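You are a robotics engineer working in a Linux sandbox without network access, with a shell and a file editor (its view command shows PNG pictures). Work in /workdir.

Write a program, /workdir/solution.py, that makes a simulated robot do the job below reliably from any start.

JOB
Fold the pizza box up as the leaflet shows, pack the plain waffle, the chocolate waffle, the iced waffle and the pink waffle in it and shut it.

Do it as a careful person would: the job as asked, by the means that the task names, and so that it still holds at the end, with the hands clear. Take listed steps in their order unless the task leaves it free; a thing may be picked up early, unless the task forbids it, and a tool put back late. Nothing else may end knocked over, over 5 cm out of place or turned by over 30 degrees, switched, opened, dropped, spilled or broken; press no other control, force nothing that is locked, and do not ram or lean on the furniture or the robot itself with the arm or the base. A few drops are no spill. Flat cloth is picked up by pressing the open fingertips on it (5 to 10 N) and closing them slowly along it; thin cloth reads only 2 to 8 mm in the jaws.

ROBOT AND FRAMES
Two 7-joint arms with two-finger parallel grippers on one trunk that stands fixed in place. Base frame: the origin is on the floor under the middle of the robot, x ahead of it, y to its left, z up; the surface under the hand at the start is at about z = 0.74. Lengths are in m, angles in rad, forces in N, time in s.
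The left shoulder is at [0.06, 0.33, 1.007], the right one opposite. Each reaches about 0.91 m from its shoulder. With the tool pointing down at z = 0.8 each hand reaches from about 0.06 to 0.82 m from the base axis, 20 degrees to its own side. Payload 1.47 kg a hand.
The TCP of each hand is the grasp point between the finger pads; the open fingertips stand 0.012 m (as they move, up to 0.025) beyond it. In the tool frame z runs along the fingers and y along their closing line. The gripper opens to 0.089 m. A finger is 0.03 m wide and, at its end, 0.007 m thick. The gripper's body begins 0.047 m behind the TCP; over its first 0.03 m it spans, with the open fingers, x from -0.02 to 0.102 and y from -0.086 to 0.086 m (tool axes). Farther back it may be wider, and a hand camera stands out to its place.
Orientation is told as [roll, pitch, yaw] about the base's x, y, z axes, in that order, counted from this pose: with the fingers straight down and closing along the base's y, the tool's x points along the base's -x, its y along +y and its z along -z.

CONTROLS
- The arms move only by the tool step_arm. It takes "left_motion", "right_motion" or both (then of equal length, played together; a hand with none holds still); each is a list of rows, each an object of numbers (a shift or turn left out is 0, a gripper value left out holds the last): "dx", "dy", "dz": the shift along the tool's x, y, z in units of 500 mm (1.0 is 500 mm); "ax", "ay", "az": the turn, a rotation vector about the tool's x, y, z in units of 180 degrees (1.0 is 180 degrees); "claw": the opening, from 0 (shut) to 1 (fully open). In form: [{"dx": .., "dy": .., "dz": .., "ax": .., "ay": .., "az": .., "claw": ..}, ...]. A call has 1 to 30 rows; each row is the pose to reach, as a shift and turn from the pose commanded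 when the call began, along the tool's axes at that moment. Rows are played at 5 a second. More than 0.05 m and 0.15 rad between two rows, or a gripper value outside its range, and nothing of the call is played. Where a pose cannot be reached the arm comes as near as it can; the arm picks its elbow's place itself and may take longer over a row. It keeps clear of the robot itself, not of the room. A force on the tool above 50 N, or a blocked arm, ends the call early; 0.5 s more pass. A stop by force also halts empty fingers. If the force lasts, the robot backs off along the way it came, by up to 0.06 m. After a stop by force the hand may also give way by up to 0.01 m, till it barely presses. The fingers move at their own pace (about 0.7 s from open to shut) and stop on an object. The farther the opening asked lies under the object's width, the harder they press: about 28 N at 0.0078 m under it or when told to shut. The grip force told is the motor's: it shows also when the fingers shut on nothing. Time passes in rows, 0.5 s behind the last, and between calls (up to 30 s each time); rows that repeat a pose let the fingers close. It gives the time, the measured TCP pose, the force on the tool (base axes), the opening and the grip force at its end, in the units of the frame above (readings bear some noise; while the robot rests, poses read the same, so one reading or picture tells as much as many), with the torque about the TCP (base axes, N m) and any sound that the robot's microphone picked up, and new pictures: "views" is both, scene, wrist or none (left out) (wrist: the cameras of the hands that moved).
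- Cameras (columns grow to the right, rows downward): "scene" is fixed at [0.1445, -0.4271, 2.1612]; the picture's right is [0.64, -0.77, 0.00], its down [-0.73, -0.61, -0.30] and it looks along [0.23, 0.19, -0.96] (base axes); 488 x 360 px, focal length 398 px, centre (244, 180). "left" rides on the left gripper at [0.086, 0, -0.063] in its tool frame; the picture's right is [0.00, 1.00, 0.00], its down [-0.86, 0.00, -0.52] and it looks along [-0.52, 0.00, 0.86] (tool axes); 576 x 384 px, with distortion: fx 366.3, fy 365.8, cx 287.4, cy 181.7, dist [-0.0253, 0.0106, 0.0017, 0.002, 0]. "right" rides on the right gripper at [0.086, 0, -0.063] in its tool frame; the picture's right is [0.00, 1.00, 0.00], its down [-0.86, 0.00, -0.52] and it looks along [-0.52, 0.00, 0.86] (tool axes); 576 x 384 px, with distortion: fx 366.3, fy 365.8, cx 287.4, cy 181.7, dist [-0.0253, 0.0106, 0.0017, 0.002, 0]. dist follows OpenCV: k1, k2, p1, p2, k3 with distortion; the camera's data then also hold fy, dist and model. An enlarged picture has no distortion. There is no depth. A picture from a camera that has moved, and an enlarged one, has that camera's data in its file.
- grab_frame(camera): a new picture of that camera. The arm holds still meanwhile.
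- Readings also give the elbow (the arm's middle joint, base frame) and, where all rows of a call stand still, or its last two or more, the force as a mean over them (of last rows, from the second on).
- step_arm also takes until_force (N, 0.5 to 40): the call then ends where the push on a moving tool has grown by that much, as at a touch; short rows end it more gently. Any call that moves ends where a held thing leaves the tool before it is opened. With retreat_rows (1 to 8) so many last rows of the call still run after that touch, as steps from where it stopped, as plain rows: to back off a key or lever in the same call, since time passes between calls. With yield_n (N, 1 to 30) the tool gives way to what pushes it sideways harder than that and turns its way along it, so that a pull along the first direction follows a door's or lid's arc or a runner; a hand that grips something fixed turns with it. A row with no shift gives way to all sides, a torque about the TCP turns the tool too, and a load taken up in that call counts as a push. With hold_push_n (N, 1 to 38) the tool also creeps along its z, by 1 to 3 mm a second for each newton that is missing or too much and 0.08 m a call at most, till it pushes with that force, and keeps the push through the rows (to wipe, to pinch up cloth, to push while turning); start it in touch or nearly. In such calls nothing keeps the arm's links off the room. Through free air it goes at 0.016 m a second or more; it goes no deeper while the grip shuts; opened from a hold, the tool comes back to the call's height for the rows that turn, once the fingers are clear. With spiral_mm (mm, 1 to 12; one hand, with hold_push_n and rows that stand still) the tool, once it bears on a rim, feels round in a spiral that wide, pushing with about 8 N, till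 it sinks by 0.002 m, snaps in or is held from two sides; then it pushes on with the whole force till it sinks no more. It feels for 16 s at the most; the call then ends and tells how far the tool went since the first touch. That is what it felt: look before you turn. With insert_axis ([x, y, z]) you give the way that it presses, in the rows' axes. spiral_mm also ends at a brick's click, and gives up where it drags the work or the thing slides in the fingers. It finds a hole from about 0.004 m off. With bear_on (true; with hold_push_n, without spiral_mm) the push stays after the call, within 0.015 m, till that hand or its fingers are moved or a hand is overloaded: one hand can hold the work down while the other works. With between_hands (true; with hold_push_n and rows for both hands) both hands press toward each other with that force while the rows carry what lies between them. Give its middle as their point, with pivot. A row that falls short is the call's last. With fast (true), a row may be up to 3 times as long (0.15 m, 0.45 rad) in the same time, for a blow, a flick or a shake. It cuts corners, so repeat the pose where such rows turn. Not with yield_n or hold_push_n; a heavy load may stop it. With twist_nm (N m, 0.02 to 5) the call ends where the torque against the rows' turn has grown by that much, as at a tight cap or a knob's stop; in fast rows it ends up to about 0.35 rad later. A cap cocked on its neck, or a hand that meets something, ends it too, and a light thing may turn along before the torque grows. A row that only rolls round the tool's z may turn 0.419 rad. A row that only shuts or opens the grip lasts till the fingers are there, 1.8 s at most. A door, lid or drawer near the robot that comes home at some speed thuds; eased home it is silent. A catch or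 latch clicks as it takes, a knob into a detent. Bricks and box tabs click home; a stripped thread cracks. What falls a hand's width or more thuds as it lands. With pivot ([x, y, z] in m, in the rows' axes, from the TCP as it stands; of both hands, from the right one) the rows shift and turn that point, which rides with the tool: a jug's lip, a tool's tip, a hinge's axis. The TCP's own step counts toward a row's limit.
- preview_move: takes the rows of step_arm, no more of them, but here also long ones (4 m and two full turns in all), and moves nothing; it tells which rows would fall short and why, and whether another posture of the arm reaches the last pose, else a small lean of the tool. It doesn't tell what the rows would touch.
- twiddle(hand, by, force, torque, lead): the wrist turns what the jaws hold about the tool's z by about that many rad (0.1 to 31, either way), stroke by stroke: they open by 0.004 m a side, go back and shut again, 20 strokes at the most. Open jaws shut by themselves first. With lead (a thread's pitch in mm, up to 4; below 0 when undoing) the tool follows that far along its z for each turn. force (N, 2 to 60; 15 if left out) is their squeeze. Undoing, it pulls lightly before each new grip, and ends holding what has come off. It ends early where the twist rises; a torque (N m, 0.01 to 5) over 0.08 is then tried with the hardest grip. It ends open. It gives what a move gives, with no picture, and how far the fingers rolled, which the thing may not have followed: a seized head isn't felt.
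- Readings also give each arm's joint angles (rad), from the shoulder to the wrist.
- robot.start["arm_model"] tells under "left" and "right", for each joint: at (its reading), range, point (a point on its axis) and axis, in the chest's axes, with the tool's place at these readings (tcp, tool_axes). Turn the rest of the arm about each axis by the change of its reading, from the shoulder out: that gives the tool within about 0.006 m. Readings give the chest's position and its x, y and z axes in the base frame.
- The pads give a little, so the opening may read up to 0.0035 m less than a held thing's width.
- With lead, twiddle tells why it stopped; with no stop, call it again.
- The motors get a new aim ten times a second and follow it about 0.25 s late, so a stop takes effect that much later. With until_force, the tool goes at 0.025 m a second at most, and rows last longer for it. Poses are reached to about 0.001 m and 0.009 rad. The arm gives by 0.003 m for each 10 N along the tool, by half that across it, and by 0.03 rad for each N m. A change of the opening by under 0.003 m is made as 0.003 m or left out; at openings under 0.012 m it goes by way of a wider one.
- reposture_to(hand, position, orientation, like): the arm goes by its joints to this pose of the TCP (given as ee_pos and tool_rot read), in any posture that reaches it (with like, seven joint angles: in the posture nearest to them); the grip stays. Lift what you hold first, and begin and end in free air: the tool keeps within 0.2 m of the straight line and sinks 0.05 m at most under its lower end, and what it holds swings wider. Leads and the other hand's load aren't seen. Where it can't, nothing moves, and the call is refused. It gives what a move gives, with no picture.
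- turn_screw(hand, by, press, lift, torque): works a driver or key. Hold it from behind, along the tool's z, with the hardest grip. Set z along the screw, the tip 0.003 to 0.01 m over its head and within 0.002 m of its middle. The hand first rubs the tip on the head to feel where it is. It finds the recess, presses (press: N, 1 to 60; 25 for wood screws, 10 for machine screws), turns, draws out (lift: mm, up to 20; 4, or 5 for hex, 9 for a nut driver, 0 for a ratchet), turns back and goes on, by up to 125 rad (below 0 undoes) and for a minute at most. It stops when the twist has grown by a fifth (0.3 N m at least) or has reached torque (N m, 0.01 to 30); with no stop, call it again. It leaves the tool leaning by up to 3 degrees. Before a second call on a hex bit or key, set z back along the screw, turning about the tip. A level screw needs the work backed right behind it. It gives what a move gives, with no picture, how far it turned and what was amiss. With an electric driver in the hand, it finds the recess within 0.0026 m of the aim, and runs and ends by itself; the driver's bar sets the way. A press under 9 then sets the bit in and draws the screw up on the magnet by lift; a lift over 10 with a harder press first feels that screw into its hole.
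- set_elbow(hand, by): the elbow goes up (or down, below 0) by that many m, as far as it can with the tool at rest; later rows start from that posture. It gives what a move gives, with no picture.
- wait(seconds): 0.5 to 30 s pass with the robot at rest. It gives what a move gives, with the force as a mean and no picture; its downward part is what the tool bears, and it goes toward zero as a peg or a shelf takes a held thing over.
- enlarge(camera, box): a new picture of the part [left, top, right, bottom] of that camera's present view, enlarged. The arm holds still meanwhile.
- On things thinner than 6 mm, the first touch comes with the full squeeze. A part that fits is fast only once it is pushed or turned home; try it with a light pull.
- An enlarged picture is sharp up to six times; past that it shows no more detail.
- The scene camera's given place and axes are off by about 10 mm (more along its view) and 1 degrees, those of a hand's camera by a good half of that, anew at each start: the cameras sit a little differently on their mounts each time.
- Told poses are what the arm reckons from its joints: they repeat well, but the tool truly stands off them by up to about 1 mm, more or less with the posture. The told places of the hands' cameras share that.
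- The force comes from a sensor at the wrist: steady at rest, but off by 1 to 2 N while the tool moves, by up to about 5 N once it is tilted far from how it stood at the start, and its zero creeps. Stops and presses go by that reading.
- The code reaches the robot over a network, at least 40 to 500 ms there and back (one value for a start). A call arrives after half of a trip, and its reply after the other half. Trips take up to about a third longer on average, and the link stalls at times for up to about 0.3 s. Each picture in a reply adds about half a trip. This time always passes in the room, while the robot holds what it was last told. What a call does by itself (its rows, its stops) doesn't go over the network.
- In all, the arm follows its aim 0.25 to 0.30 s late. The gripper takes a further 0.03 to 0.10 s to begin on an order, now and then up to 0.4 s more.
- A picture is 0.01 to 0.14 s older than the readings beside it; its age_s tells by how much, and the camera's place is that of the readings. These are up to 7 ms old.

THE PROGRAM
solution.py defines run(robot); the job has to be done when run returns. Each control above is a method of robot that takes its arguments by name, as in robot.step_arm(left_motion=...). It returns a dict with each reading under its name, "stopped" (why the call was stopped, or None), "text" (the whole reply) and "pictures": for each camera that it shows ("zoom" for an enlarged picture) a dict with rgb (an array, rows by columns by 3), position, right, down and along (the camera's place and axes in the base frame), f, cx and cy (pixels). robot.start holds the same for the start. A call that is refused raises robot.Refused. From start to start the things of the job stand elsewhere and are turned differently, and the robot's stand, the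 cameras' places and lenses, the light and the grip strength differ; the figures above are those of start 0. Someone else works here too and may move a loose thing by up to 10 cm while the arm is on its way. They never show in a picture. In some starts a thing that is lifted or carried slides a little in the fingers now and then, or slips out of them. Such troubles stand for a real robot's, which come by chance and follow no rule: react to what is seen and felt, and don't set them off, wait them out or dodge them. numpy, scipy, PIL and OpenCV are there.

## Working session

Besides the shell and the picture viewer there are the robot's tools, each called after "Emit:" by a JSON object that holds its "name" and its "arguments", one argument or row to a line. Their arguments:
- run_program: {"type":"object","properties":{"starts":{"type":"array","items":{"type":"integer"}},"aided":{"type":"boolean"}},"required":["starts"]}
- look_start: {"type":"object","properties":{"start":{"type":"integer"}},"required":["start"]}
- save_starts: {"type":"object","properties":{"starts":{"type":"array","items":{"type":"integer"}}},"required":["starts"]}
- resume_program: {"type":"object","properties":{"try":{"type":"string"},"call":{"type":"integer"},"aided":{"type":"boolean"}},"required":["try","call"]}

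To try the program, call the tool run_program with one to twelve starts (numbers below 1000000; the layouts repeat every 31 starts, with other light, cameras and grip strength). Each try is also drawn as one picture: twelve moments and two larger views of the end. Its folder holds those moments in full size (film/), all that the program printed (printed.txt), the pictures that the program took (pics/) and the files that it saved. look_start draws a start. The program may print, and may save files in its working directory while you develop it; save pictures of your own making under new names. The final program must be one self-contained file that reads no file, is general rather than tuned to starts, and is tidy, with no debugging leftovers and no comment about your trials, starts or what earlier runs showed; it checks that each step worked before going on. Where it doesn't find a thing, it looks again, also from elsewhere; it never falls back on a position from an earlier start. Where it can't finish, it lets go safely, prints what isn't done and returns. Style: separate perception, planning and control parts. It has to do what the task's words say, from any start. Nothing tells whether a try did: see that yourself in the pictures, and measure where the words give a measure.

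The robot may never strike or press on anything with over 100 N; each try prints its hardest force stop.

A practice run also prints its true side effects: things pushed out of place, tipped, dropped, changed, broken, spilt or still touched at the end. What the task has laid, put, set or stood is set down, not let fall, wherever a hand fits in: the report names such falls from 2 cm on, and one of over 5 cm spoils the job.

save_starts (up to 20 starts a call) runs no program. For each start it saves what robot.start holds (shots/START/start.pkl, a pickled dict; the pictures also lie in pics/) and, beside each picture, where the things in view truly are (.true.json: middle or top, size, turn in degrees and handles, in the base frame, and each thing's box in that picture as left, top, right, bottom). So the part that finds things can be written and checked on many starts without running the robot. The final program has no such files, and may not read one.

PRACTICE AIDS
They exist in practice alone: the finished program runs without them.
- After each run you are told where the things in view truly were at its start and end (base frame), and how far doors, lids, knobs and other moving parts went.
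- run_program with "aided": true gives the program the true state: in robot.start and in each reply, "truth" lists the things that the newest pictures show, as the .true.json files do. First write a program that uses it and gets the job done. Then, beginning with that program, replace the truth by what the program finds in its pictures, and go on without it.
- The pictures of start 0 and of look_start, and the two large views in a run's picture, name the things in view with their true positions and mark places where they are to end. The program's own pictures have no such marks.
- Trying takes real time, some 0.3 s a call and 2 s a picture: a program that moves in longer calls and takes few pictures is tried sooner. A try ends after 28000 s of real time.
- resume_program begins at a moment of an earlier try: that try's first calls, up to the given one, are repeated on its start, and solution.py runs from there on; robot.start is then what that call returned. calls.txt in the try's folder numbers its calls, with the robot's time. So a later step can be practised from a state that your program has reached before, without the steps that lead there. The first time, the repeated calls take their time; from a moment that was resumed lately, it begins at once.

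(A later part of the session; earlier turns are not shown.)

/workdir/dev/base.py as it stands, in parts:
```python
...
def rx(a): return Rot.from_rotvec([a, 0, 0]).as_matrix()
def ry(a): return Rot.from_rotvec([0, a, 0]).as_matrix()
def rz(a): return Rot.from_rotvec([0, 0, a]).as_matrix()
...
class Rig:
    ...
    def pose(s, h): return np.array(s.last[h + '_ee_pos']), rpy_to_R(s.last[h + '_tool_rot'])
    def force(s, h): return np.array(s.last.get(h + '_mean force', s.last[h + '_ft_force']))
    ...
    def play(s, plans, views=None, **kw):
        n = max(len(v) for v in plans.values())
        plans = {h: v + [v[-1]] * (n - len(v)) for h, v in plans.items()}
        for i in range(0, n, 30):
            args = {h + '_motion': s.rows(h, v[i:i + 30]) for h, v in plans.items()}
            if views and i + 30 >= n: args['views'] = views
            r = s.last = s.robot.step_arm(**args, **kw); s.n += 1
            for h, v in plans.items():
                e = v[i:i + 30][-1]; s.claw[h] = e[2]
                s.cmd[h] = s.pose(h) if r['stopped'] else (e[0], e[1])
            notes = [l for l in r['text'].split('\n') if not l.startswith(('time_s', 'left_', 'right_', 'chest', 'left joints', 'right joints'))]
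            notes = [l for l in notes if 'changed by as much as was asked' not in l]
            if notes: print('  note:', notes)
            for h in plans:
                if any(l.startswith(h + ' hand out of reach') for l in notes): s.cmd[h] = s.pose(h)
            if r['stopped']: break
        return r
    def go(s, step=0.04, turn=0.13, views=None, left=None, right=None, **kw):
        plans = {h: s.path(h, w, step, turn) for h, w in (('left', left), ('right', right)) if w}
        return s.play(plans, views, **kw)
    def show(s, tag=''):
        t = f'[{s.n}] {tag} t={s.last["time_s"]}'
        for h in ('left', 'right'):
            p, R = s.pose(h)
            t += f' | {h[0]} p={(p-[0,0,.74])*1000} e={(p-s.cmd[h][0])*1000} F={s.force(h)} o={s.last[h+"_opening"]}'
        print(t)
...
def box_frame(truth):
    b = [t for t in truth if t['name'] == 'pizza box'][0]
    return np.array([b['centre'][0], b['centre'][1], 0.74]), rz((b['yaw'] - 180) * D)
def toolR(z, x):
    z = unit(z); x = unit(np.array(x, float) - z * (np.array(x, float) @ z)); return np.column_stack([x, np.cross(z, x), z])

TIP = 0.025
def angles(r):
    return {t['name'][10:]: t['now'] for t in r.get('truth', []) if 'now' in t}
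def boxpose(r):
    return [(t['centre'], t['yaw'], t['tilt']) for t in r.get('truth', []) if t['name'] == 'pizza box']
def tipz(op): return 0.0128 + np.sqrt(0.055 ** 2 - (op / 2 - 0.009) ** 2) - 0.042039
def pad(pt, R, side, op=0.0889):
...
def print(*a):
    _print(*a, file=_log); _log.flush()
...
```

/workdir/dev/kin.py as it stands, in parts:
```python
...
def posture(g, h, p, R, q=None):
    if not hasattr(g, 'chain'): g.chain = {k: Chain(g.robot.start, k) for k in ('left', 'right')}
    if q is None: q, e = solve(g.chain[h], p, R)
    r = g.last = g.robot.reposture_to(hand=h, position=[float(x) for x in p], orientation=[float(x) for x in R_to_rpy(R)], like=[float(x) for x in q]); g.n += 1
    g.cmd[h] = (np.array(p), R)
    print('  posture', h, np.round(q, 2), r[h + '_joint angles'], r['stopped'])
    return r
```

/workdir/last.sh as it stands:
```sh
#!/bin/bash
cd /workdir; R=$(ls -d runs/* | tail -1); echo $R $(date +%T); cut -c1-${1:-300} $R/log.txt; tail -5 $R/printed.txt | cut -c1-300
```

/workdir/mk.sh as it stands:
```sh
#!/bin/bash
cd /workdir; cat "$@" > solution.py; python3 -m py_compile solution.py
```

```bash
cd /workdir; ./last.sh 400
```

```text
runs/010_start21 19:37:12
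  posture right [ 0.2 -0.6  0.5  3.  -0.1  0.3  2.3] [0.159, -0.632, 0.487, 2.979, -0.045, 0.298, 2.236] None
  posture left [0.5 0.2 0.1 2.  0.7 0.7 0.1] [0.51, 0.239, 0.059, 2.018, 0.681, 0.71, 0.077] None
[3]  t=13.6 | l p=[483.8 -30.7  34.1] e=[ 0.8 -0.2  0.4] F=[-0.1 -0.3 -0.2] o=0.0 | r p=[ 375.2 -173.2   21.1] e=[ 0.1 -0.2 -0.2] F=[-0.1  0.   0.2] o=0.0889
[4] touch t=15.8 | l p=[483.8 -30.9  26.6] e=[0. 0. 0.] F=[0.2 0.  1.3] o=0.0 | r p=[ 375.3 -173.2   21.2] e=[ 0.2 -0.2 -0.1] F=[-0.2  0.   0.4] o=0.0889
[5] hold t=17.9 | l p=[484.3 -30.9  25. ] e=[0.5 0.  8.4] F=[-5.   3.8 16.2] o=0.0 | r p=[ 375.  -173.1   21.3] e=[-0.1 -0.1 -0. ] F=[-0.1 -0.   0.3] o=0.0889
(-150, -12) [-149.7  -59.9  -11.8] [-0.01, -0.22, 0.03] 0.0 [([0.504, -0.113, 0.741], 180.0, 0)]
(-143, -10) [-143.   -60.5  -10. ] [0.05, 0.13, 0.1] 0.0 [([0.504, -0.113, 0.741], 180.0, 0)]
(-140, -9) [-140.7  -60.3   -9.4] [-2.12, -1.19, -0.84] 0.8 [([0.505, -0.114, 0.741], -180.0, 0)]
(-138, -6) [-139.5  -60.5   -6.7] [-2.38, -1.39, -1.39] 4.2 [([0.506, -0.114, 0.741], -180.0, 0)]
(-137, -2) [-138.2  -61.1   -3.6] [-2.47, -1.62, -2.88] 7.7 [([0.507, -0.114, 0.742], -179.0, 0)]
(-135, 5) [-136.7  -60.7    3.3] [-3.02, -1.99, -3.56] 11.3 [([0.508, -0.114, 0.744], -179.0, 1)]
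(-130, 12) [-133.2  -61.8    9.8] [-4.23, -2.55, -4.36] 13.3 [([0.511, -0.114, 0.747], -178.0, 3)]
(-150, 5) [-150.2  -60.     4.7] [0.07, -0.08, 0.17] -0.0 [([0.511, -0.114, 0.741], -178.0, 0)]
(-125, 12) [-125.1  -59.8   12.1] [0.02, -0.11, -0.12] -0.0 [([0.511, -0.114, 0.741], -178.0, 0)]
(-115, 20) [-115.5  -60.    20.3] [-0.16, 0.09, -0.17] -0.0 [([0.511, -0.114, 0.741], -178.0, 0)]
  note: ['stops so far: 1', "stopped in row 7 (right hand): the arm was blocked (arm near the robot's body); the commanded pose is now the measured one"]
(-150, 15) [-133.2  -60.4   17.5] [0.1, 0.2, 0.2] 0.0 [([0.511, -0.114, 0.741], -178.0, 0)]
  note: ['stops so far: 1']
(-105, 22) [-105.2  -60.5   22.2] [-0.01, -0.21, 0.01] 0.0 [([0.511, -0.114, 0.741], -178.0, 0)]
  note: ['stops so far: 1']
(-90, 22) [-90.1 -60.   22.2] [-0.09, -0.08, 0.19] 0.0 [([0.511, -0.114, 0.741], -178.0, 0)]
  note: ['stops so far: 1']
(-125, 22) [-124.9  -60.2   22.1] [0.07, 0.21, 0.24] 0.0 [([0.511, -0.114, 0.741], -178.0, 0)]
  note: ['stops so far: 1']
(-75, 18) [-74.6 -60.2  18.2] [0.02, -0.01, 0.03] 0.0 [([0.511, -0.114, 0.741], -178.0, 0)]
  note: ['stops so far: 1']
(-65, 12) [-65.4 -60.2  12.5] [0.03, -0.1, 0.25] 0.0 [([0.511, -0.114, 0.741], -178.0, 0)]
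  note: ['stops so far: 1']
(-125, 22) [-125.1  -59.8   22.1] [0.03, 0.09, 0.11] 0.0 [([0.511, -0.114, 0.741], -178.0, 0)]
  note: ['stops so far: 1']
(-125, 22) [-125.1  -59.8   22.1] [0.08, 0.23, 0.07] 0.0 [([0.511, -0.114, 0.741], -178.0, 0)]
```

```bash
cd /workdir; python3 - <<'E'
s=open('/workdir/dev/base.py').read()
s=s.replace("def tipz(op): return 0.0128 +","def tipz(op): return 0.0121 +")
s=s.replace("'changed by as much as was asked' not in l","'changed by as much as was asked' not in l and not l.startswith('stops so far')")
open('/workdir/dev/base.py','w').write(s)
E
cat >> dev/base.py <<'E'
def corner(R, side, op=0.0889):
    """lowest corner of that pad's face, in tool axes"""
    return np.array([-0.015 * np.sign(R[2, 0]), side * op / 2, tipz(op) - 0.0015])
E
cat > dev/e5.py <<'E'
def run(robot):
    g = Rig(robot); o, B = box_frame(robot.start['truth'])
    W = lambda u, v, z: o + B @ np.array([u, v, z]) / 1000
    tcp = lambda tip, R: tip - R[:, 2] * TIP
    Rl = toolR(B @ [0, -np.sin(35 * D), -np.cos(35 * D)], B @ [0, 1, 0])
    mk = lambda b, al: B @ ry(al * D) @ rx(b * D) @ toolR([0, 0, -1], [0, -1, 0])
    Rr = mk(0, 3); sd = np.sign(Rr[:, 1] @ B[:, 0])
    F = lambda u, v, z: W(u, v, z) - Rr @ corner(Rr, sd)
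    at = lambda: (g.pose('right')[0] - F(0, 0, 0)) * 1000
    posture(g, 'right', F(160, -30, 150), Rr)
    Rl = toolR(B @ [0, -np.sin(35 * D), -np.cos(35 * D)], B @ [1, 0, 0])
    posture(g, 'left', tcp(W(60, 100, 150), Rl), Rl)
    for b in (0.1, 15, 25, 45, 35):
        Rr = mk(b, 3)
        g.go(right=[(F(158, -30, 20), Rr), (F(158, -30, 5), Rr)])
        g.go(right=[(F(158, -30, -4), Rr)], until_force=1.5, step=0.001); print(b, Rr[:, 2], at(), g.force('right'))
    z0 = at()[2]
    r = g.go(left=[(tcp(W(80, 20, 40), Rl), Rl, 0), (tcp(W(80, 20, 12), Rl), Rl, 0)], views='both'); g.show()
    r = g.go(left=[(tcp(W(80, 20, -5), Rl), Rl, 0)], until_force=3, step=0.002); g.show('touch')
    r = g.go(left=[(g.cmd['left'][0] - [0, 0, 0.012], None)] * 3, step=0.002); g.show('hold')
    pre = 5
    g.go(right=[(F(151, -30, z0 - 0.3), Rr), (F(149.8 - pre, -30, z0 - 0.3), Rr)] + [(None, None)] * 2, step=0.002); print(at(), g.force('right'), g.force('left'))
    for a in (4, 8, 14, 20, 30, 45, 60):
        L = 48.3 - pre; t = a * D
        r = g.go(right=[(F(101.5 + L * np.cos(t) + 1.5 * np.sin(t), -30, z0 + 1.5 + L * np.sin(t) - 1.5 * np.cos(t) + min(a / 8, 2)), Rr)] * 3, step=0.002, views='scene'); print(a, at(), g.force('right'), g.force('left'), angles(r).get('left side'), boxpose(r))
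        if np.linalg.norm(g.force('right')) < 0.7: break
    r = g.go(right=[(F(160, -30, 45), Rr)], views='both'); g.show('off'); print(angles(r), boxpose(r))
E
./mk.sh dev/base.py dev/kin.py dev/e5.py
```

```text
(no output)
```

Emit:
{"name": "run_program", "arguments": {
  "starts": [21],
  "aided": true
}}

```text
start 21: the program ran to its end; ended at 42 s after 20 calls; force stops 0; side effects: picnic is still touched; picture: runs/011_start21/film.png
truly, at the start (base frame, m): pizza box middle [0.503, -0.113, 0.741], turned 180.0 degrees; plain waffle middle [0.554, 0.261, 0.757], turned 6.0 degrees; pizza box inside top [0.503, -0.115, 0.743], turned 180.0 degrees; chocolate waffle middle [0.466, 0.256, 0.757], turned 1.0 degrees; iced waffle middle [0.547, 0.386, 0.757], turned -1.0 degrees; pink waffle middle [0.459, 0.381, 0.757], turned 5.0 degrees; pizza box right front ear middle [0.378, 0.02, 0.741], turned to -0.0 degrees (shut 90.0, open 0.0); waffle board middle [0.506, 0.321, 0.744], turned 3.0 degrees; pizza box right side middle [0.378, -0.113, 0.741], turned to 0.0 degrees (shut 90.0, open 0.0); pizza box front wall middle [0.503, 0.018, 0.741], turned to -0.0 degrees (shut 90.0, open 0.0); pizza box wall top middle [0.503, 0.045, 0.741], turned to 0.0 degrees (shut 90.0, open 0.0); pizza box inner wall middle [0.503, 0.072, 0.741], turned to 0.0 degrees (shut 90.0, open 0.0); pizza box right back ear middle [0.378, -0.243, 0.741], turned to 0.0 degrees (shut 90.0, open 0.0); pizza box back wall middle [0.503, -0.244, 0.741], turned to -0.0 degrees (shut 90.0, open 0.0); pizza box left front ear middle [0.629, 0.02, 0.741], turned to -0.0 degrees (shut 90.0, open 0.0); pizza box left side middle [0.629, -0.113, 0.741], turned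 to 0.0 degrees (shut 90.0, open 0.0)
truly, at the end (base frame, m): pizza box middle [0.504, -0.114, 0.741], turned 179.0 degrees; plain waffle middle [0.554, 0.261, 0.757], turned 6.0 degrees; pizza box inside top [0.504, -0.116, 0.743], turned 179.0 degrees; chocolate waffle middle [0.466, 0.256, 0.757], turned 1.0 degrees; iced waffle middle [0.547, 0.386, 0.757], turned -1.0 degrees; pink waffle middle [0.459, 0.381, 0.757], turned 5.0 degrees; pizza box left side middle [0.629, -0.115, 0.742], turned to 0.0 degrees (shut 90.0, open 0.0); pizza box left front ear middle [0.631, 0.017, 0.742], turned to 0.0 degrees (shut 90.0, open 0.0); pizza box left back ear middle [0.628, -0.245, 0.742], turned to 0.0 degrees (shut 90.0, open 0.0); pizza box front wall middle [0.505, 0.017, 0.742], turned to 0.0 degrees (shut 90.0, open 0.0); pizza box wall top middle [0.505, 0.044, 0.742], turned to -0.0 degrees (shut 90.0, open 0.0); pizza box back wall middle [0.503, -0.245, 0.742], turned to 0.0 degrees (shut 90.0, open 0.0); pizza box inner wall middle [0.506, 0.071, 0.742], turned to -0.0 degrees (shut 90.0, open 0.0); pizza box right side middle [0.378, -0.113, 0.742], turned to 0.0 degrees (shut 90.0, open 0.0); pizza box right front ear middle [0.38, 0.02, 0.742], turned to 0.0 degrees (shut 90.0, open 0.0); pizza box left lid wing middle [0.617, -0.374, 0.742], turned to 0.0 degrees (shut 90.0, open 0.0)
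truly, parts that move: pizza box right front ear turns from 90 (shut) to 0 (open) degrees: -0 at the start, -0 to -0 on the way, 0 at the end; pizza box right side turns from 90 (shut) to 0 (open) degrees: 0 at the start, 0 to 0 on the way, 0 at the end; pizza box front wall turns from 90 (shut) to 0 (open) degrees: -0 at the start, -0 to -0 on the way, 0 at the end; pizza box wall top turns from 90 (shut) to 0 (open) degrees: 0 at the start, 0 to 0 on the way, -0 at the end; pizza box inner wall turns from 90 (shut) to 0 (open) degrees: 0 at the start, 0 to 0 on the way, -0 at the end; pizza box right back ear turns from 90 (shut) to 0 (open) degrees: 0 at the start, 0 to 0 on the way, 0 at the end; pizza box back wall turns from 90 (shut) to 0 (open) degrees: -0 at the start, -0 to -0 on the way, 0 at the end; pizza box left front ear turns from 90 (shut) to 0 (open) degrees: -0 at the start, -0 to -0 on the way, 0 at the end
```

```bash
cd /workdir; ./last.sh 400
```

```text
runs/011_start21 19:42:13
  posture right [ 0.4  0.5 -0.1  1.6  0.1  1.1  1.9] [0.394, 0.501, -0.099, 1.541, 0.072, 1.155, 1.847] None
  posture left [ 0.4  0.3  0.1  1.9  0.8  0.8 -0.1] [0.37, 0.349, 0.065, 1.878, 0.773, 0.798, -0.093] None
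0.1 [-0.1  0.  -1. ] [158.2 -29.8   2.3] [-0.3 -0.1  0.6]
15 [-0.1  0.3 -1. ] [157.4 -29.9   2.1] [-0.2 -0.1  0.6]
25 [-0.   0.4 -0.9] [158.4 -29.8   2. ] [-0.3 -0.2  0.5]
45 [-0.   0.7 -0.7] [158.2 -30.5   4.3] [-0.4  0.   1.2]
35 [-0.   0.6 -0.8] [157.8 -30.    2.1] [-0.2 -0.3  0.4]
[13]  t=27.6 | l p=[583.2 -78.3  34.3] e=[0.2 0.4 1.8] F=[-0.2  0.2  0.3] o=0.0 | r p=[ 617.3 -137.    21.8] e=[ 0.  -0.2  0.1] F=[-0.1 -0.5  0.1] o=0.0889
[14] touch t=30.0 | l p=[583.8 -77.7  25.8] e=[0. 0. 0.] F=[0.  0.5 0.7] o=0.0 | r p=[ 617.5 -136.8   21.7] e=[0.2 0.  0. ] F=[ 0.  -0.4  0.2] o=0.0889
[15] hold t=32.4 | l p=[584.2 -78.3  24.3] e=[ 0.4 -0.6 10.5] F=[-4.6  4.6 15.7] o=0.0 | r p=[ 617.2 -136.7   21.9] e=[-0.1  0.1  0.2] F=[ 0.  -0.3  0.1] o=0.0889
[149.  -31.3   3.7] [ 7.5 -0.  -0.7] [-6.3  4.7 16.6]
4 [148.7 -31.3   6.7] [ 7.1 -0.4 -1.7] [-6.9  4.9 16.9] 5.8 [([0.503, -0.114, 0.741], 179.0, 0)]
8 [148.1 -31.4   9.7] [ 6.2 -0.6 -2. ] [-6.8  4.7 16.8] 8.6 [([0.503, -0.114, 0.741], 179.0, 0)]
14 [144.4 -29.3  15. ] [ 0.  -0.6  0. ] [-5.4  3.7 16.1] 0.0 [([0.504, -0.114, 0.741], 179.0, 0)]
[20] off t=41.6 | l p=[583.8 -79.3  24.4] e=[ 0.  -1.6 10.6] F=[-5.4  3.7 16.2] o=0.0 | r p=[ 618.8 -137.1   64.8] e=[-0.7 -0.3  0.2] F=[ 0.2 -0.3  0.1] o=0.0889
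{'left side': 0.0, 'left front ear': 0.0, 'left back ear': 0.0, 'front wall': 0.0, 'wall top': -0.0, 'back wall': 0.0, 'inner wall': -0.0, 'right side': 0.0, 'right front ear': 0.0, 'left lid wing': 0.0} [([0.504, -0.114, 0.741], 179.0, 0)]
```

```bash
cd /workdir; cat >> dev/base.py <<'E'
def corner(R, side, op=0.0889):
    s = -np.sign(R[2, 0]) if abs(R[2, 0]) > 0.02 else 0
    return np.array([0.0155 * s, side * op / 2, tipz(op) + 0.0003])
E
cat > dev/e5.py <<'E'
def run(robot):
    g = Rig(robot); o, B = box_frame(robot.start['truth'])
    W = lambda u, v, z: o + B @ np.array([u, v, z]) / 1000
    tcp = lambda tip, R: tip - R[:, 2] * TIP
    mk = lambda b, al: B @ ry(al * D) @ rx(b * D) @ toolR([0, 0, -1], [0, -1, 0])
    Rr = mk(20, 3); sd = np.sign(Rr[:, 1] @ B[:, 0]); C = corner(Rr, sd)
    F = lambda u, v, z: W(u, v, z) - Rr @ C
    at = lambda: B.T @ (g.pose('right')[0] + g.pose('right')[1] @ C - o) * 1000
    posture(g, 'right', F(160, -30, 150), Rr)
    Rl = toolR(B @ [0, -np.sin(30 * D), -np.cos(30 * D)], B @ [1, 0, 0])
    Rl = toolR(B @ [0, -np.sin(25 * D), -np.cos(25 * D)], B @ [0, 1, 0])
    posture(g, 'left', tcp(W(60, 100, 150), Rl), Rl)
    v = -20
    r = g.go(left=[(tcp(W(75, 20, 40), Rl), Rl, 0), (tcp(W(75, 20, 12), Rl), Rl, 0)], right=[(F(156, v, 20), Rr), (F(156, v, 5), Rr)], views='both'); g.show()
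    r = g.go(left=[(tcp(W(75, 20, -5), Rl), Rl, 0)], until_force=3, step=0.002); g.show('touch')
    r = g.go(left=[(g.cmd['left'][0] - [0, 0, 0.016], None)] * 3, step=0.004); g.show('hold')
    g.go(right=[(F(156, v, -4), Rr)], until_force=1.5, step=0.001); print(at(), g.force('right'))
    z0 = at()[2]
    pre = 11
    g.go(right=[(F(151, v, z0 - 1), Rr), (F(149.8 - pre, v, z0 - 2), Rr)] + [(None, None)] * 2, step=0.003); print(at(), g.force('right'), g.force('left'))
    for a in (5, 12, 20, 30, 45, 60):
        L = 48.3 - pre * (1 - a / 150); t = a * D
        r = g.go(right=[(F(101.5 + L * np.cos(t) + 1.5 * np.sin(t), v, z0 + 1.5 + L * np.sin(t) - 1.5 * np.cos(t) + min(a / 5, 3)), Rr)] * 3, step=0.003, views='scene'); print(a, at(), g.force('right'), g.force('left'), angles(r).get('left side'), boxpose(r))
        if np.linalg.norm(g.force('right')) < 0.7: break
    r = g.go(right=[(F(160, v, 45), Rr)], views='both'); g.show('off'); print(angles(r), boxpose(r))
    if angles(r).get('left side', 0) < 15: return
    g.go(right=[(F(160, v, 5), Rr), (F(135, v, 15), Rr)], step=0.01)
    for u, z in ((120, 25), (108, 28), (125, 28), (98, 28), (88, 25), (125, 25), (78, 20), (125, 25)):
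        r = g.go(right=[(F(u, v, z), Rr)] * 3, step=0.006, views='scene'); print((u, z), at(), g.force('right'), g.force('left'), angles(r).get('left side'), boxpose(r))
    robot.wait(seconds=10); r = robot.grab_frame(camera='scene'); print(angles(r))
E
./mk.sh dev/base.py dev/kin.py dev/e5.py
```

```text
(no output)
```

Emit:
{"name": "run_program", "arguments": {
  "starts": [21],
  "aided": true
}}

```text
start 21: the program ran to its end; ended at 25 s after 9 calls; force stops 0; side effects: picnic is still touched; picture: runs/012_start21/film.png
truly, at the start (base frame, m): pizza box middle [0.503, -0.113, 0.741], turned 180.0 degrees; plain waffle middle [0.554, 0.261, 0.757], turned 6.0 degrees; pizza box inside top [0.503, -0.115, 0.743], turned 180.0 degrees; chocolate waffle middle [0.466, 0.256, 0.757], turned 1.0 degrees; iced waffle middle [0.547, 0.386, 0.757], turned -1.0 degrees; pink waffle middle [0.459, 0.381, 0.757], turned 5.0 degrees; pizza box right front ear middle [0.378, 0.02, 0.741], turned to -0.0 degrees (shut 90.0, open 0.0); waffle board middle [0.506, 0.321, 0.744], turned 3.0 degrees; pizza box right side middle [0.378, -0.113, 0.741], turned to 0.0 degrees (shut 90.0, open 0.0); pizza box front wall middle [0.503, 0.018, 0.741], turned to -0.0 degrees (shut 90.0, open 0.0); pizza box wall top middle [0.503, 0.045, 0.741], turned to 0.0 degrees (shut 90.0, open 0.0); pizza box inner wall middle [0.503, 0.072, 0.741], turned to 0.0 degrees (shut 90.0, open 0.0); pizza box right back ear middle [0.378, -0.243, 0.741], turned to 0.0 degrees (shut 90.0, open 0.0); pizza box back wall middle [0.503, -0.244, 0.741], turned to -0.0 degrees (shut 90.0, open 0.0); pizza box left front ear middle [0.629, 0.02, 0.741], turned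 to -0.0 degrees (shut 90.0, open 0.0); pizza box left side middle [0.629, -0.113, 0.741], turned to 0.0 degrees (shut 90.0, open 0.0)
truly, at the end (base frame, m): pizza box middle [0.494, -0.11, 0.741], turned 178.0 degrees; plain waffle middle [0.554, 0.261, 0.757], turned 6.0 degrees; pizza box inside top [0.494, -0.112, 0.743], turned 178.0 degrees; chocolate waffle middle [0.466, 0.256, 0.757], turned 1.0 degrees; iced waffle middle [0.547, 0.386, 0.757], turned -1.0 degrees; pink waffle middle [0.459, 0.381, 0.757], turned 5.0 degrees; pizza box left side middle [0.619, -0.115, 0.742], turned to 1.4 degrees (shut 90.0, open 0.0); pizza box left front ear middle [0.624, 0.018, 0.742], turned to 0.0 degrees (shut 90.0, open 0.0); pizza box front wall middle [0.498, 0.02, 0.742], turned to 0.0 degrees (shut 90.0, open 0.0); pizza box left back ear middle [0.614, -0.245, 0.742], turned to 0.0 degrees (shut 90.0, open 0.0); pizza box wall top middle [0.499, 0.048, 0.742], turned to 0.0 degrees (shut 90.0, open 0.0); pizza box inner wall middle [0.5, 0.074, 0.742], turned to 0.0 degrees (shut 90.0, open 0.0); pizza box back wall middle [0.489, -0.241, 0.741], turned to 0.0 degrees (shut 90.0, open 0.0); pizza box right side middle [0.368, -0.106, 0.742], turned to 0.0 degrees (shut 90.0, open 0.0); pizza box right front ear middle [0.373, 0.026, 0.742], turned to 0.0 degrees (shut 90.0, open 0.0); pizza box left lid wing middle [0.6, -0.374, 0.742], turned to 0.0 degrees (shut 90.0, open 0.0)
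truly, parts that move: pizza box right front ear turns from 90 (shut) to 0 (open) degrees: -0 at the start, -0 to -0 on the way, 0 at the end; pizza box right side turns from 90 (shut) to 0 (open) degrees: 0 at the start, 0 to 0 on the way, 0 at the end; pizza box front wall turns from 90 (shut) to 0 (open) degrees: -0 at the start, -0 to -0 on the way, 0 at the end; pizza box wall top turns from 90 (shut) to 0 (open) degrees: 0 at the start, 0 to 0 on the way, 0 at the end; pizza box inner wall turns from 90 (shut) to 0 (open) degrees: 0 at the start, 0 to 0 on the way, 0 at the end; pizza box right back ear turns from 90 (shut) to 0 (open) degrees: 0 at the start, 0 to 0 on the way, 0 at the end; pizza box back wall turns from 90 (shut) to 0 (open) degrees: -0 at the start, -0 to -0 on the way, 0 at the end; pizza box left front ear turns from 90 (shut) to 0 (open) degrees: -0 at the start, -0 to -0 on the way, 0 at the end
```

```bash
cd /workdir; ./last.sh 400
```

```text
runs/012_start21 19:44:13
  posture right [ 0.3  0.4 -0.1  1.6  0.4  1.1  1.6] [0.278, 0.443, -0.07, 1.655, 0.443, 1.063, 1.571] None
  posture left [0.4 0.4 0.1 1.8 0.5 0.8 1.7] [0.433, 0.365, 0.045, 1.808, 0.513, 0.826, 1.717] None
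[3]  t=13.3 | l p=[578.  -82.7  34.2] e=[ 0.  -0.3 -0.5] F=[-0.4  0.2 -0.1] o=0.0 | r p=[ 615.9 -122.5   23.8] e=[ 0.4  0.2 -0.5] F=[ 0.1 -0.1 -0.1] o=0.0889
[4] touch t=15.3 | l p=[578.7 -82.4  31.7] e=[0. 0. 0.] F=[0.  0.2 0.6] o=0.0 | r p=[ 615.8 -122.7   24.5] e=[ 0.3 -0.   0.2] F=[ 0.  -0.3  0.1] o=0.0889
[5] hold t=17.3 | l p=[580.1 -84.   31.1] e=[ 1.4 -1.6 15.4] F=[-6.6  5.2 21.6] o=0.0 | r p=[ 615.5 -122.6   24.8] e=[0.  0.1 0.5] F=[ 0.  -0.2  0.1] o=0.0889
[156.1 -19.7   0.5] [-0.1 -0.3  0. ]
[142.  -21.5   0.2] [ 3.9 -1.4  2. ] [-1.6  0.8  3. ]
5 [139.2 -19.4   3.7] [ 0.1 -0.4  0.1] [-1.4  0.7  2.6] 1.4 [([0.493, -0.11, 0.741], 178.0, 0)]
[9] off t=25.1 | l p=[580.7 -83.7  31.7] e=[ 2.  -1.3 16. ] F=[-1.2  1.2  2.9] o=0.0 | r p=[ 618.9 -123.2   63. ] e=[-0.6 -0.5 -1.3] F=[-0.3 -0.6 -0.3] o=0.0889
{'left side': 1.4, 'left front ear': 0.0, 'front wall': 0.0, 'left back ear': 0.0, 'wall top': 0.0, 'inner wall': 0.0, 'back wall': 0.0, 'right side': 0.0, 'right front ear': 0.0, 'left lid wing': 0.0} [([0.494, -0.11, 0.741], 178.0, 0)]
```

```bash
cd /workdir; python3 - <<'E'
s=open('/workdir/dev/e5.py').read()
h="    r = g.go(left=[(g.cmd['left'][0] - [0, 0, 0.016], None)] * 3, step=0.004); g.show('hold')\n"
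s=s.replace(h,"").replace("    pre = 11\n",h.replace('0.016','0.019')+"    pre = 11\n")
open('/workdir/dev/e5.py','w').write(s)
E
./mk.sh dev/base.py dev/kin.py dev/e5.py
```

```text
(no output)
```

Emit:
{"name": "run_program", "arguments": {
  "starts": [21],
  "aided": true
}}

```text
start 21: the program ran to its end; ended at 31 s after 12 calls; force stops 0; side effects: picnic is still touched; picture: runs/013_start21/film.png
truly, at the start (base frame, m): pizza box middle [0.503, -0.113, 0.741], turned 180.0 degrees; plain waffle middle [0.554, 0.261, 0.757], turned 6.0 degrees; pizza box inside top [0.503, -0.115, 0.743], turned 180.0 degrees; chocolate waffle middle [0.466, 0.256, 0.757], turned 1.0 degrees; iced waffle middle [0.547, 0.386, 0.757], turned -1.0 degrees; pink waffle middle [0.459, 0.381, 0.757], turned 5.0 degrees; pizza box right front ear middle [0.378, 0.02, 0.741], turned to -0.0 degrees (shut 90.0, open 0.0); waffle board middle [0.506, 0.321, 0.744], turned 3.0 degrees; pizza box right side middle [0.378, -0.113, 0.741], turned to 0.0 degrees (shut 90.0, open 0.0); pizza box front wall middle [0.503, 0.018, 0.741], turned to -0.0 degrees (shut 90.0, open 0.0); pizza box wall top middle [0.503, 0.045, 0.741], turned to 0.0 degrees (shut 90.0, open 0.0); pizza box inner wall middle [0.503, 0.072, 0.741], turned to 0.0 degrees (shut 90.0, open 0.0); pizza box right back ear middle [0.378, -0.243, 0.741], turned to 0.0 degrees (shut 90.0, open 0.0); pizza box back wall middle [0.503, -0.244, 0.741], turned to -0.0 degrees (shut 90.0, open 0.0); pizza box left front ear middle [0.629, 0.02, 0.741], turned to -0.0 degrees (shut 90.0, open 0.0); pizza box left side middle [0.629, -0.113, 0.741], turned to 0.0 degrees (shut 90.0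, open 0.0)
truly, at the end (base frame, m): pizza box middle [0.502, -0.113, 0.741], turned 178.0 degrees; plain waffle middle [0.554, 0.261, 0.757], turned 6.0 degrees; pizza box inside top [0.502, -0.115, 0.743], turned 178.0 degrees; chocolate waffle middle [0.466, 0.256, 0.757], turned 1.0 degrees; iced waffle middle [0.547, 0.386, 0.757], turned -1.0 degrees; pink waffle middle [0.459, 0.381, 0.757], turned 5.0 degrees; pizza box left side middle [0.627, -0.118, 0.742], turned to 0.1 degrees (shut 90.0, open 0.0); pizza box left front ear middle [0.632, 0.014, 0.742], turned to 0.0 degrees (shut 90.0, open 0.0); pizza box front wall middle [0.507, 0.017, 0.742], turned to 0.1 degrees (shut 90.0, open 0.0); pizza box left back ear middle [0.622, -0.248, 0.742], turned to 0.0 degrees (shut 90.0, open 0.0); pizza box wall top middle [0.508, 0.045, 0.742], turned to -0.0 degrees (shut 90.0, open 0.0); pizza box inner wall middle [0.509, 0.071, 0.742], turned to -0.0 degrees (shut 90.0, open 0.0); pizza box back wall middle [0.497, -0.244, 0.741], turned to 0.0 degrees (shut 90.0, open 0.0); pizza box right side middle [0.376, -0.109, 0.742], turned to 0.0 degrees (shut 90.0, open 0.0); pizza box right front ear middle [0.381, 0.024, 0.742], turned to 0.0 degrees (shut 90.0, open 0.0); pizza box right back ear middle [0.371, -0.239, 0.742], turned to 0.0 degrees (shut 90.0, open 0.0)
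truly, parts that move: pizza box right front ear turns from 90 (shut) to 0 (open) degrees: -0 at the start, -0 to -0 on the way, 0 at the end; pizza box right side turns from 90 (shut) to 0 (open) degrees: 0 at the start, 0 to 0 on the way, 0 at the end; pizza box front wall turns from 90 (shut) to 0 (open) degrees: -0 at the start, -0 to 0.1 on the way, 0.1 at the end; pizza box wall top turns from 90 (shut) to 0 (open) degrees: 0 at the start, 0 to 0 on the way, -0 at the end; pizza box inner wall turns from 90 (shut) to 0 (open) degrees: 0 at the start, 0 to 0 on the way, -0 at the end; pizza box right back ear turns from 90 (shut) to 0 (open) degrees: 0 at the start, 0 to 0 on the way, 0 at the end; pizza box back wall turns from 90 (shut) to 0 (open) degrees: -0 at the start, -0 to -0 on the way, 0 at the end; pizza box left front ear turns from 90 (shut) to 0 (open) degrees: -0 at the start, -0 to -0 on the way, 0 at the end
```

```bash
cd /workdir; ./last.sh 400
```

```text
runs/013_start21 19:45:56
  posture right [ 0.3  0.4 -0.1  1.6  0.4  1.1  1.6] [0.278, 0.443, -0.07, 1.655, 0.443, 1.063, 1.571] None
  posture left [0.4 0.4 0.1 1.8 0.5 0.8 1.7] [0.443, 0.365, 0.033, 1.81, 0.522, 0.826, 1.716] None
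[3]  t=13.3 | l p=[578.  -82.7  34.9] e=[ 0.  -0.3  0.2] F=[-0.5  0.   0.1] o=0.0 | r p=[ 614.7 -122.7   24.3] e=[-0.8 -0.   0. ] F=[ 0.1 -0.2  0.2] o=0.0889
[4] touch t=15.4 | l p=[578.6 -82.1  31.7] e=[0. 0. 0.] F=[0.3 0.5 1. ] o=0.0 | r p=[ 615.7 -122.3   24.5] e=[0.2 0.4 0.2] F=[-0.1 -0.1 -0.1] o=0.0889
[156.8 -19.5   0.4] [-0.4 -0.3  0.6]
[6] hold t=19.7 | l p=[580.9 -84.3  31. ] e=[ 2.3 -2.2 18.3] F=[-8.   5.7 24.6] o=0.0 | r p=[ 615.5 -122.1   20.1] e=[-0.7  0.2  0.6] F=[-0.  -0.3  0.1] o=0.0889
[146.7 -22.9   3.8] [13.7 -1.5 -0.3] [-9.4  5.  24.7]
5 [145.9 -23.3   8.2] [13.6 -1.3 -1.4] [-9.6  5.1 25. ] 9.5 [([0.501, -0.113, 0.741], 178.0, 0)]
12 [144.7 -23.3  12.7] [11.5 -1.9 -2.8] [-9.6  5.1 25. ] 14.8 [([0.501, -0.113, 0.741], 178.0, 0)]
20 [137.8 -19.9  17.1] [-0.  -1.1  0. ] [-8.8  4.7 24.5] 0.1 [([0.502, -0.113, 0.741], 178.0, 0)]
30 [135.1 -19.7  23.8] [ 0.1 -0.1 -0.1] [-8.4  4.4 24.5] 0.1 [([0.502, -0.113, 0.741], 178.0, 0)]
[12] off t=31.0 | l p=[579.8 -86.   31.1] e=[ 1.2 -3.9 18.4] F=[-8.5  4.6 24.6] o=0.0 | r p=[ 618.6 -122.8   64.9] e=[-0.9 -0.1  0.6] F=[ 0.  -0.3  0.3] o=0.0889
{'left side': 0.1, 'left front ear': 0.0, 'front wall': 0.1, 'left back ear': 0.0, 'wall top': -0.0, 'inner wall': -0.0, 'back wall': 0.0, 'right side': 0.0, 'right front ear': 0.0, 'right back ear': 0.0} [([0.502, -0.113, 0.741], 178.0, 0)]
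```

```bash
cd /workdir; cat > dev/e6.py <<'E'
def run(robot):
    g = Rig(robot); o, B = box_frame(robot.start['truth'])
    W = lambda u, v, z: o + B @ np.array([u, v, z]) / 1000
    tcp = lambda tip, R: tip - R[:, 2] * TIP
    mk = lambda b, al: B @ ry(al * D) @ rx(b * D) @ toolR([0, 0, -1], [0, -1, 0])
    sd = np.sign(mk(0, 0)[:, 1] @ B[:, 0])
    CA = np.array([-0.0155, sd * 0.04445, tipz(0.0889) + 0.0003]); CB = CA * [-1, 1, 1]
    def F(u, v, z, b, al, C): R = mk(b, al); return (W(u, v, z) - R @ C, R)
    at = lambda C: B.T @ (g.pose('right')[0] + g.pose('right')[1] @ C - o) * 1000
    v = -5
    posture(g, 'right', *F(160, v - 20, 150, -3, 3, CA))
    Rl = toolR(B @ [0, -np.sin(28 * D), -np.cos(28 * D)], B @ [0, 1, 0])
    posture(g, 'left', tcp(W(60, 100, 150), Rl), Rl)
    r = g.go(left=[(tcp(W(70, 35, 40), Rl), Rl, 0), (tcp(W(70, 35, 14), Rl), Rl, 0)], right=[F(156, v, 20, -3, 3, CA), F(156, v, 5, -3, 3, CA)]); g.show()
    r = g.go(left=[(tcp(W(70, 35, -5), Rl), Rl, 0)], until_force=3, step=0.002); g.show('touch')
    g.go(right=[F(156, v, -4, -3, 3, CA)], until_force=1.5, step=0.001); print(at(CA), g.force('right'))
    z0 = at(CA)[2]
    r = g.go(left=[(g.cmd['left'][0] - [-0.002, 0, 0.019], None)] * 2, step=0.004); g.show('hold')
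    def rep(tag, r): print(tag, at(CA), at(CB), g.force('right'), g.force('left'), angles(r).get('left side'), boxpose(r))
    r = g.go(right=[F(151, v, z0 - 1, -3, 3, CA), F(142, v, z0 - 1.5, -3, 3, CA), F(141, v, 5, -3, 3, CA)] + [(None, None)] * 2, step=0.003, views='scene'); rep('lift', r)
    r = g.go(right=[F(141, v, 6 + k * 0.5, -3 + k * 4, 3 + k * 2.5, CA) for k in range(1, 7)] + [(None, None)] * 2, views='scene'); rep('roll', r)
    vb = v - 29
    for u, z in ((137, 3), (130, 10), (124, 18), (116, 25), (140, 18), (116, 28), (106, 35), (135, 30), (106, 38), (95, 40), (125, 40), (95, 40), (82, 38), (125, 40), (82, 38), (72, 30), (115, 38)):
        r = g.go(right=[F(u, vb, z, 21, 18, CB)] * 3, step=0.005, views='scene'); rep((u, z), r)
        if angles(r).get('left side', 5) < 2: return
    robot.wait(seconds=10); r = robot.grab_frame(camera='scene'); print(angles(r))
E
./mk.sh dev/base.py dev/kin.py dev/e6.py
```

```text
(no output)
```

Emit:
{"name": "run_program", "arguments": {
  "starts": [21],
  "aided": true
}}

```text
start 21: the program ran to its end; ended at 26 s after 9 calls; force stops 0; side effects: picnic is still touched; picnic left side is still touched; picture: runs/014_start21/film.png
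truly, at the start (base frame, m): pizza box middle [0.503, -0.113, 0.741], turned 180.0 degrees; plain waffle middle [0.554, 0.261, 0.757], turned 6.0 degrees; pizza box inside top [0.503, -0.115, 0.743], turned 180.0 degrees; chocolate waffle middle [0.466, 0.256, 0.757], turned 1.0 degrees; iced waffle middle [0.547, 0.386, 0.757], turned -1.0 degrees; pink waffle middle [0.459, 0.381, 0.757], turned 5.0 degrees; pizza box right front ear middle [0.378, 0.02, 0.741], turned to -0.0 degrees (shut 90.0, open 0.0); waffle board middle [0.506, 0.321, 0.744], turned 3.0 degrees; pizza box right side middle [0.378, -0.113, 0.741], turned to 0.0 degrees (shut 90.0, open 0.0); pizza box front wall middle [0.503, 0.018, 0.741], turned to -0.0 degrees (shut 90.0, open 0.0); pizza box wall top middle [0.503, 0.045, 0.741], turned to 0.0 degrees (shut 90.0, open 0.0); pizza box inner wall middle [0.503, 0.072, 0.741], turned to 0.0 degrees (shut 90.0, open 0.0); pizza box right back ear middle [0.378, -0.243, 0.741], turned to 0.0 degrees (shut 90.0, open 0.0); pizza box back wall middle [0.503, -0.244, 0.741], turned to -0.0 degrees (shut 90.0, open 0.0); pizza box left front ear middle [0.629, 0.02, 0.741], turned to -0.0 degrees (shut 90.0, open 0.0); pizza box left side middle [0.629, -0.113, 0.741], turned to 0.0 degrees (shut 90.0, open 0.0)
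truly, at the end (base frame, m): pizza box middle [0.504, -0.114, 0.741], turned 178.0 degrees; plain waffle middle [0.554, 0.261, 0.757], turned 6.0 degrees; pizza box inside top [0.504, -0.115, 0.743], turned 178.0 degrees; chocolate waffle middle [0.466, 0.256, 0.757], turned 1.0 degrees; iced waffle middle [0.547, 0.386, 0.757], turned -1.0 degrees; pink waffle middle [0.459, 0.381, 0.757], turned 5.0 degrees; pizza box left side middle [0.63, -0.118, 0.741], turned to -0.0 degrees (shut 90.0, open 0.0); pizza box left front ear middle [0.634, 0.014, 0.742], turned to 0.0 degrees (shut 90.0, open 0.0); pizza box front wall middle [0.509, 0.017, 0.742], turned to 0.0 degrees (shut 90.0, open 0.0); pizza box left back ear middle [0.625, -0.248, 0.742], turned to 0.0 degrees (shut 90.0, open 0.0); pizza box wall top middle [0.51, 0.045, 0.742], turned to -0.0 degrees (shut 90.0, open 0.0); pizza box back wall middle [0.499, -0.244, 0.742], turned to 0.0 degrees (shut 90.0, open 0.0); pizza box inner wall middle [0.511, 0.071, 0.742], turned to -0.0 degrees (shut 90.0, open 0.0); pizza box right side middle [0.379, -0.109, 0.742], turned to 0.0 degrees (shut 90.0, open 0.0); pizza box right front ear middle [0.384, 0.023, 0.742], turned to 0.0 degrees (shut 90.0, open 0.0); pizza box left lid wing middle [0.61, -0.377, 0.742], turned to 0.0 degrees (shut 90.0, open 0.0)
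truly, parts that move: pizza box right front ear turns from 90 (shut) to 0 (open) degrees: -0 at the start, -0 to -0 on the way, 0 at the end; pizza box right side turns from 90 (shut) to 0 (open) degrees: 0 at the start, 0 to 0 on the way, 0 at the end; pizza box front wall turns from 90 (shut) to 0 (open) degrees: -0 at the start, -0 to -0 on the way, 0 at the end; pizza box wall top turns from 90 (shut) to 0 (open) degrees: 0 at the start, 0 to 0 on the way, -0 at the end; pizza box inner wall turns from 90 (shut) to 0 (open) degrees: 0 at the start, 0 to 0 on the way, -0 at the end; pizza box right back ear turns from 90 (shut) to 0 (open) degrees: 0 at the start, 0 to 0 on the way, 0 at the end; pizza box back wall turns from 90 (shut) to 0 (open) degrees: -0 at the start, -0 to -0 on the way, 0 at the end; pizza box left front ear turns from 90 (shut) to 0 (open) degrees: -0 at the start, -0 to -0 on the way, 0 at the end
```

```bash
cd /workdir; ./last.sh 400
```

```text
runs/014_start21 19:48:43
  posture right [ 0.4  0.5 -0.1  1.5  0.   1.2  1.9] [0.389, 0.501, -0.091, 1.531, 0.014, 1.18, 1.874] None
  posture left [0.4 0.4 0.1 1.8 0.6 0.8 1.7] [0.382, 0.36, 0.086, 1.833, 0.579, 0.808, 1.656] None
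[3]  t=13.5 | l p=[573.1 -66.4  35.7] e=[ 0.1 -0.1 -0.4] F=[-0.2  0.3 -0.1] o=0.0 | r p=[ 615.3 -132.7   20.1] e=[-0.   0.1 -0.4] F=[ 0.  -0.1  0.1] o=0.0889
[4] touch t=15.1 | l p=[572.8 -66.4  31.8] e=[0. 0. 0.] F=[-0.2 -0.4  0.8] o=0.0 | r p=[ 615.4 -132.9   20.4] e=[ 0.1 -0.1 -0.1] F=[ 0.1 -0.1  0. ] o=0.0889
[155.9  -5.    0.5] [ 0.  -0.1  0.6]
[6] hold t=19.1 | l p=[577.2 -68.6  31.5] e=[ 2.4 -2.2 18.7] F=[-8.1  4.4 24.3] o=0.0 | r p=[ 614.9 -132.8   16.5] e=[-0.3  0.   0.4] F=[0.3 0.  0.2] o=0.0889
lift [148.6  -8.4   9.1] [148.2 -39.4  10.7] [13.  -1.2 -1.8] [-11.8   5.9  27.1] 10.1 [([0.504, -0.113, 0.741], 178.0, 0)]
roll [143.   -4.7  13.8] [139.7 -33.6   3.1] [ 2.  -0.7  4.2] [-10.3   4.9  26. ] -0.0 [([0.504, -0.114, 0.741], 178.0, 0)]
(137, 3) [140.6  -4.8  14.9] [137.3 -33.8   4.3] [ 1.1 -0.3  1.6] [-10.3   4.9  26. ] -0.0 [([0.504, -0.114, 0.741], 178.0, 0)]
```

```bash
cd /workdir; cat > dev/e6.py <<'E'
def run(robot):
    g = Rig(robot); o, B = box_frame(robot.start['truth'])
    W = lambda u, v, z: o + B @ np.array([u, v, z]) / 1000
    tcp = lambda tip, R: tip - R[:, 2] * TIP
    mk = lambda b, al, ga: B @ rz(ga * D) @ ry(al * D) @ rx(b * D) @ toolR([0, 0, -1], [0, -1, 0])
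    sd = np.sign(mk(0, 0, 0)[:, 1] @ B[:, 0])
    CA = np.array([-0.0155, sd * 0.04445, tipz(0.0889) + 0.0003]); CB = CA * [-1, 1, 1]
    def F(u, v, z, b, al, ga, C=CA): R = mk(b, al, ga); return (W(u, v, z) - R @ C, R)
    at = lambda C: B.T @ (g.pose('right')[0] + g.pose('right')[1] @ C - o) * 1000
    v = -5
    posture(g, 'right', *F(160, v - 20, 150, -3, 3, 8))
    Rl = toolR(B @ [0, -np.sin(28 * D), -np.cos(28 * D)], B @ [0, 1, 0])
    posture(g, 'left', tcp(W(60, 100, 150), Rl), Rl)
    r = g.go(left=[(tcp(W(70, 40, 40), Rl), Rl, 0), (tcp(W(70, 40, 14), Rl), Rl, 0)], right=[F(156, v, 20, -3, 3, 8), F(156, v, 5, -3, 3, 8)]); g.show()
    r = g.go(left=[(tcp(W(70, 40, -5), Rl), Rl, 0)], until_force=3, step=0.002); g.show('touch')
    g.go(right=[F(156, v, -4, -3, 3, 8)], until_force=1.5, step=0.001); print(at(CA), g.force('right'))
    z0 = at(CA)[2]
    r = g.go(left=[(g.cmd['left'][0] - [0.004, -0.002, 0.019], None)] * 2, step=0.004); g.show('hold')
    def rep(tag, r): print(tag, at(CA), at(CB), g.force('right'), g.force('left'), angles(r).get('left side'), boxpose(r))
    r = g.go(right=[F(151, v, z0 - 1, -3, 3, 8), F(141, v, z0 - 1.5, -3, 3, 8), F(141, v, 3, -3, 3, 8)] + [(None, None)] * 2, step=0.003, views='scene'); rep('lift', r)
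    z = 3 + 8 - at(CA)[2]
    r = g.go(right=[F(141, v, z, -3, 3, 8)] + [F(141, v, z, -3 + k * 4, 3, 8) for k in range(1, 5)] + [(None, None)] * 2, views='scene'); rep('roll', r)
    r = g.go(right=[F(141 + k * 0.5, v, z, 13, 3, 8 - k * 4) for k in range(1, 5)] + [(None, None)] * 2, views='scene'); rep('yaw', r)
    ub, vb, zb = B.T @ (g.cmd['right'][0] + g.cmd['right'][1] @ CB - o) * 1000; print(ub, vb, zb)
    r = g.go(right=[F(ub - k * 1.5, vb, zb + k * 1.2, 13 + k, 3 + k * 4, -8, CB) for k in range(1, 6)] + [(None, None)] * 2, views='scene'); rep('ramp', r)
    for u, z in ((126, 10), (120, 17), (140, 10), (120, 20), (112, 27), (135, 20), (112, 30), (104, 36), (130, 30), (104, 38), (93, 40), (125, 40), (93, 40), (82, 38), (125, 40), (82, 38), (72, 30), (115, 38)):
        r = g.go(right=[F(u, vb, z, 18, 23, -8, CB)] * 3, step=0.005, views='scene'); rep((u, z), r)
        if u < 125 and angles(r).get('left side', 5) < 2: return
    robot.wait(seconds=10); r = robot.grab_frame(camera='scene'); print(angles(r))
E
./mk.sh dev/base.py dev/kin.py dev/e6.py
```

```text
(no output)
```

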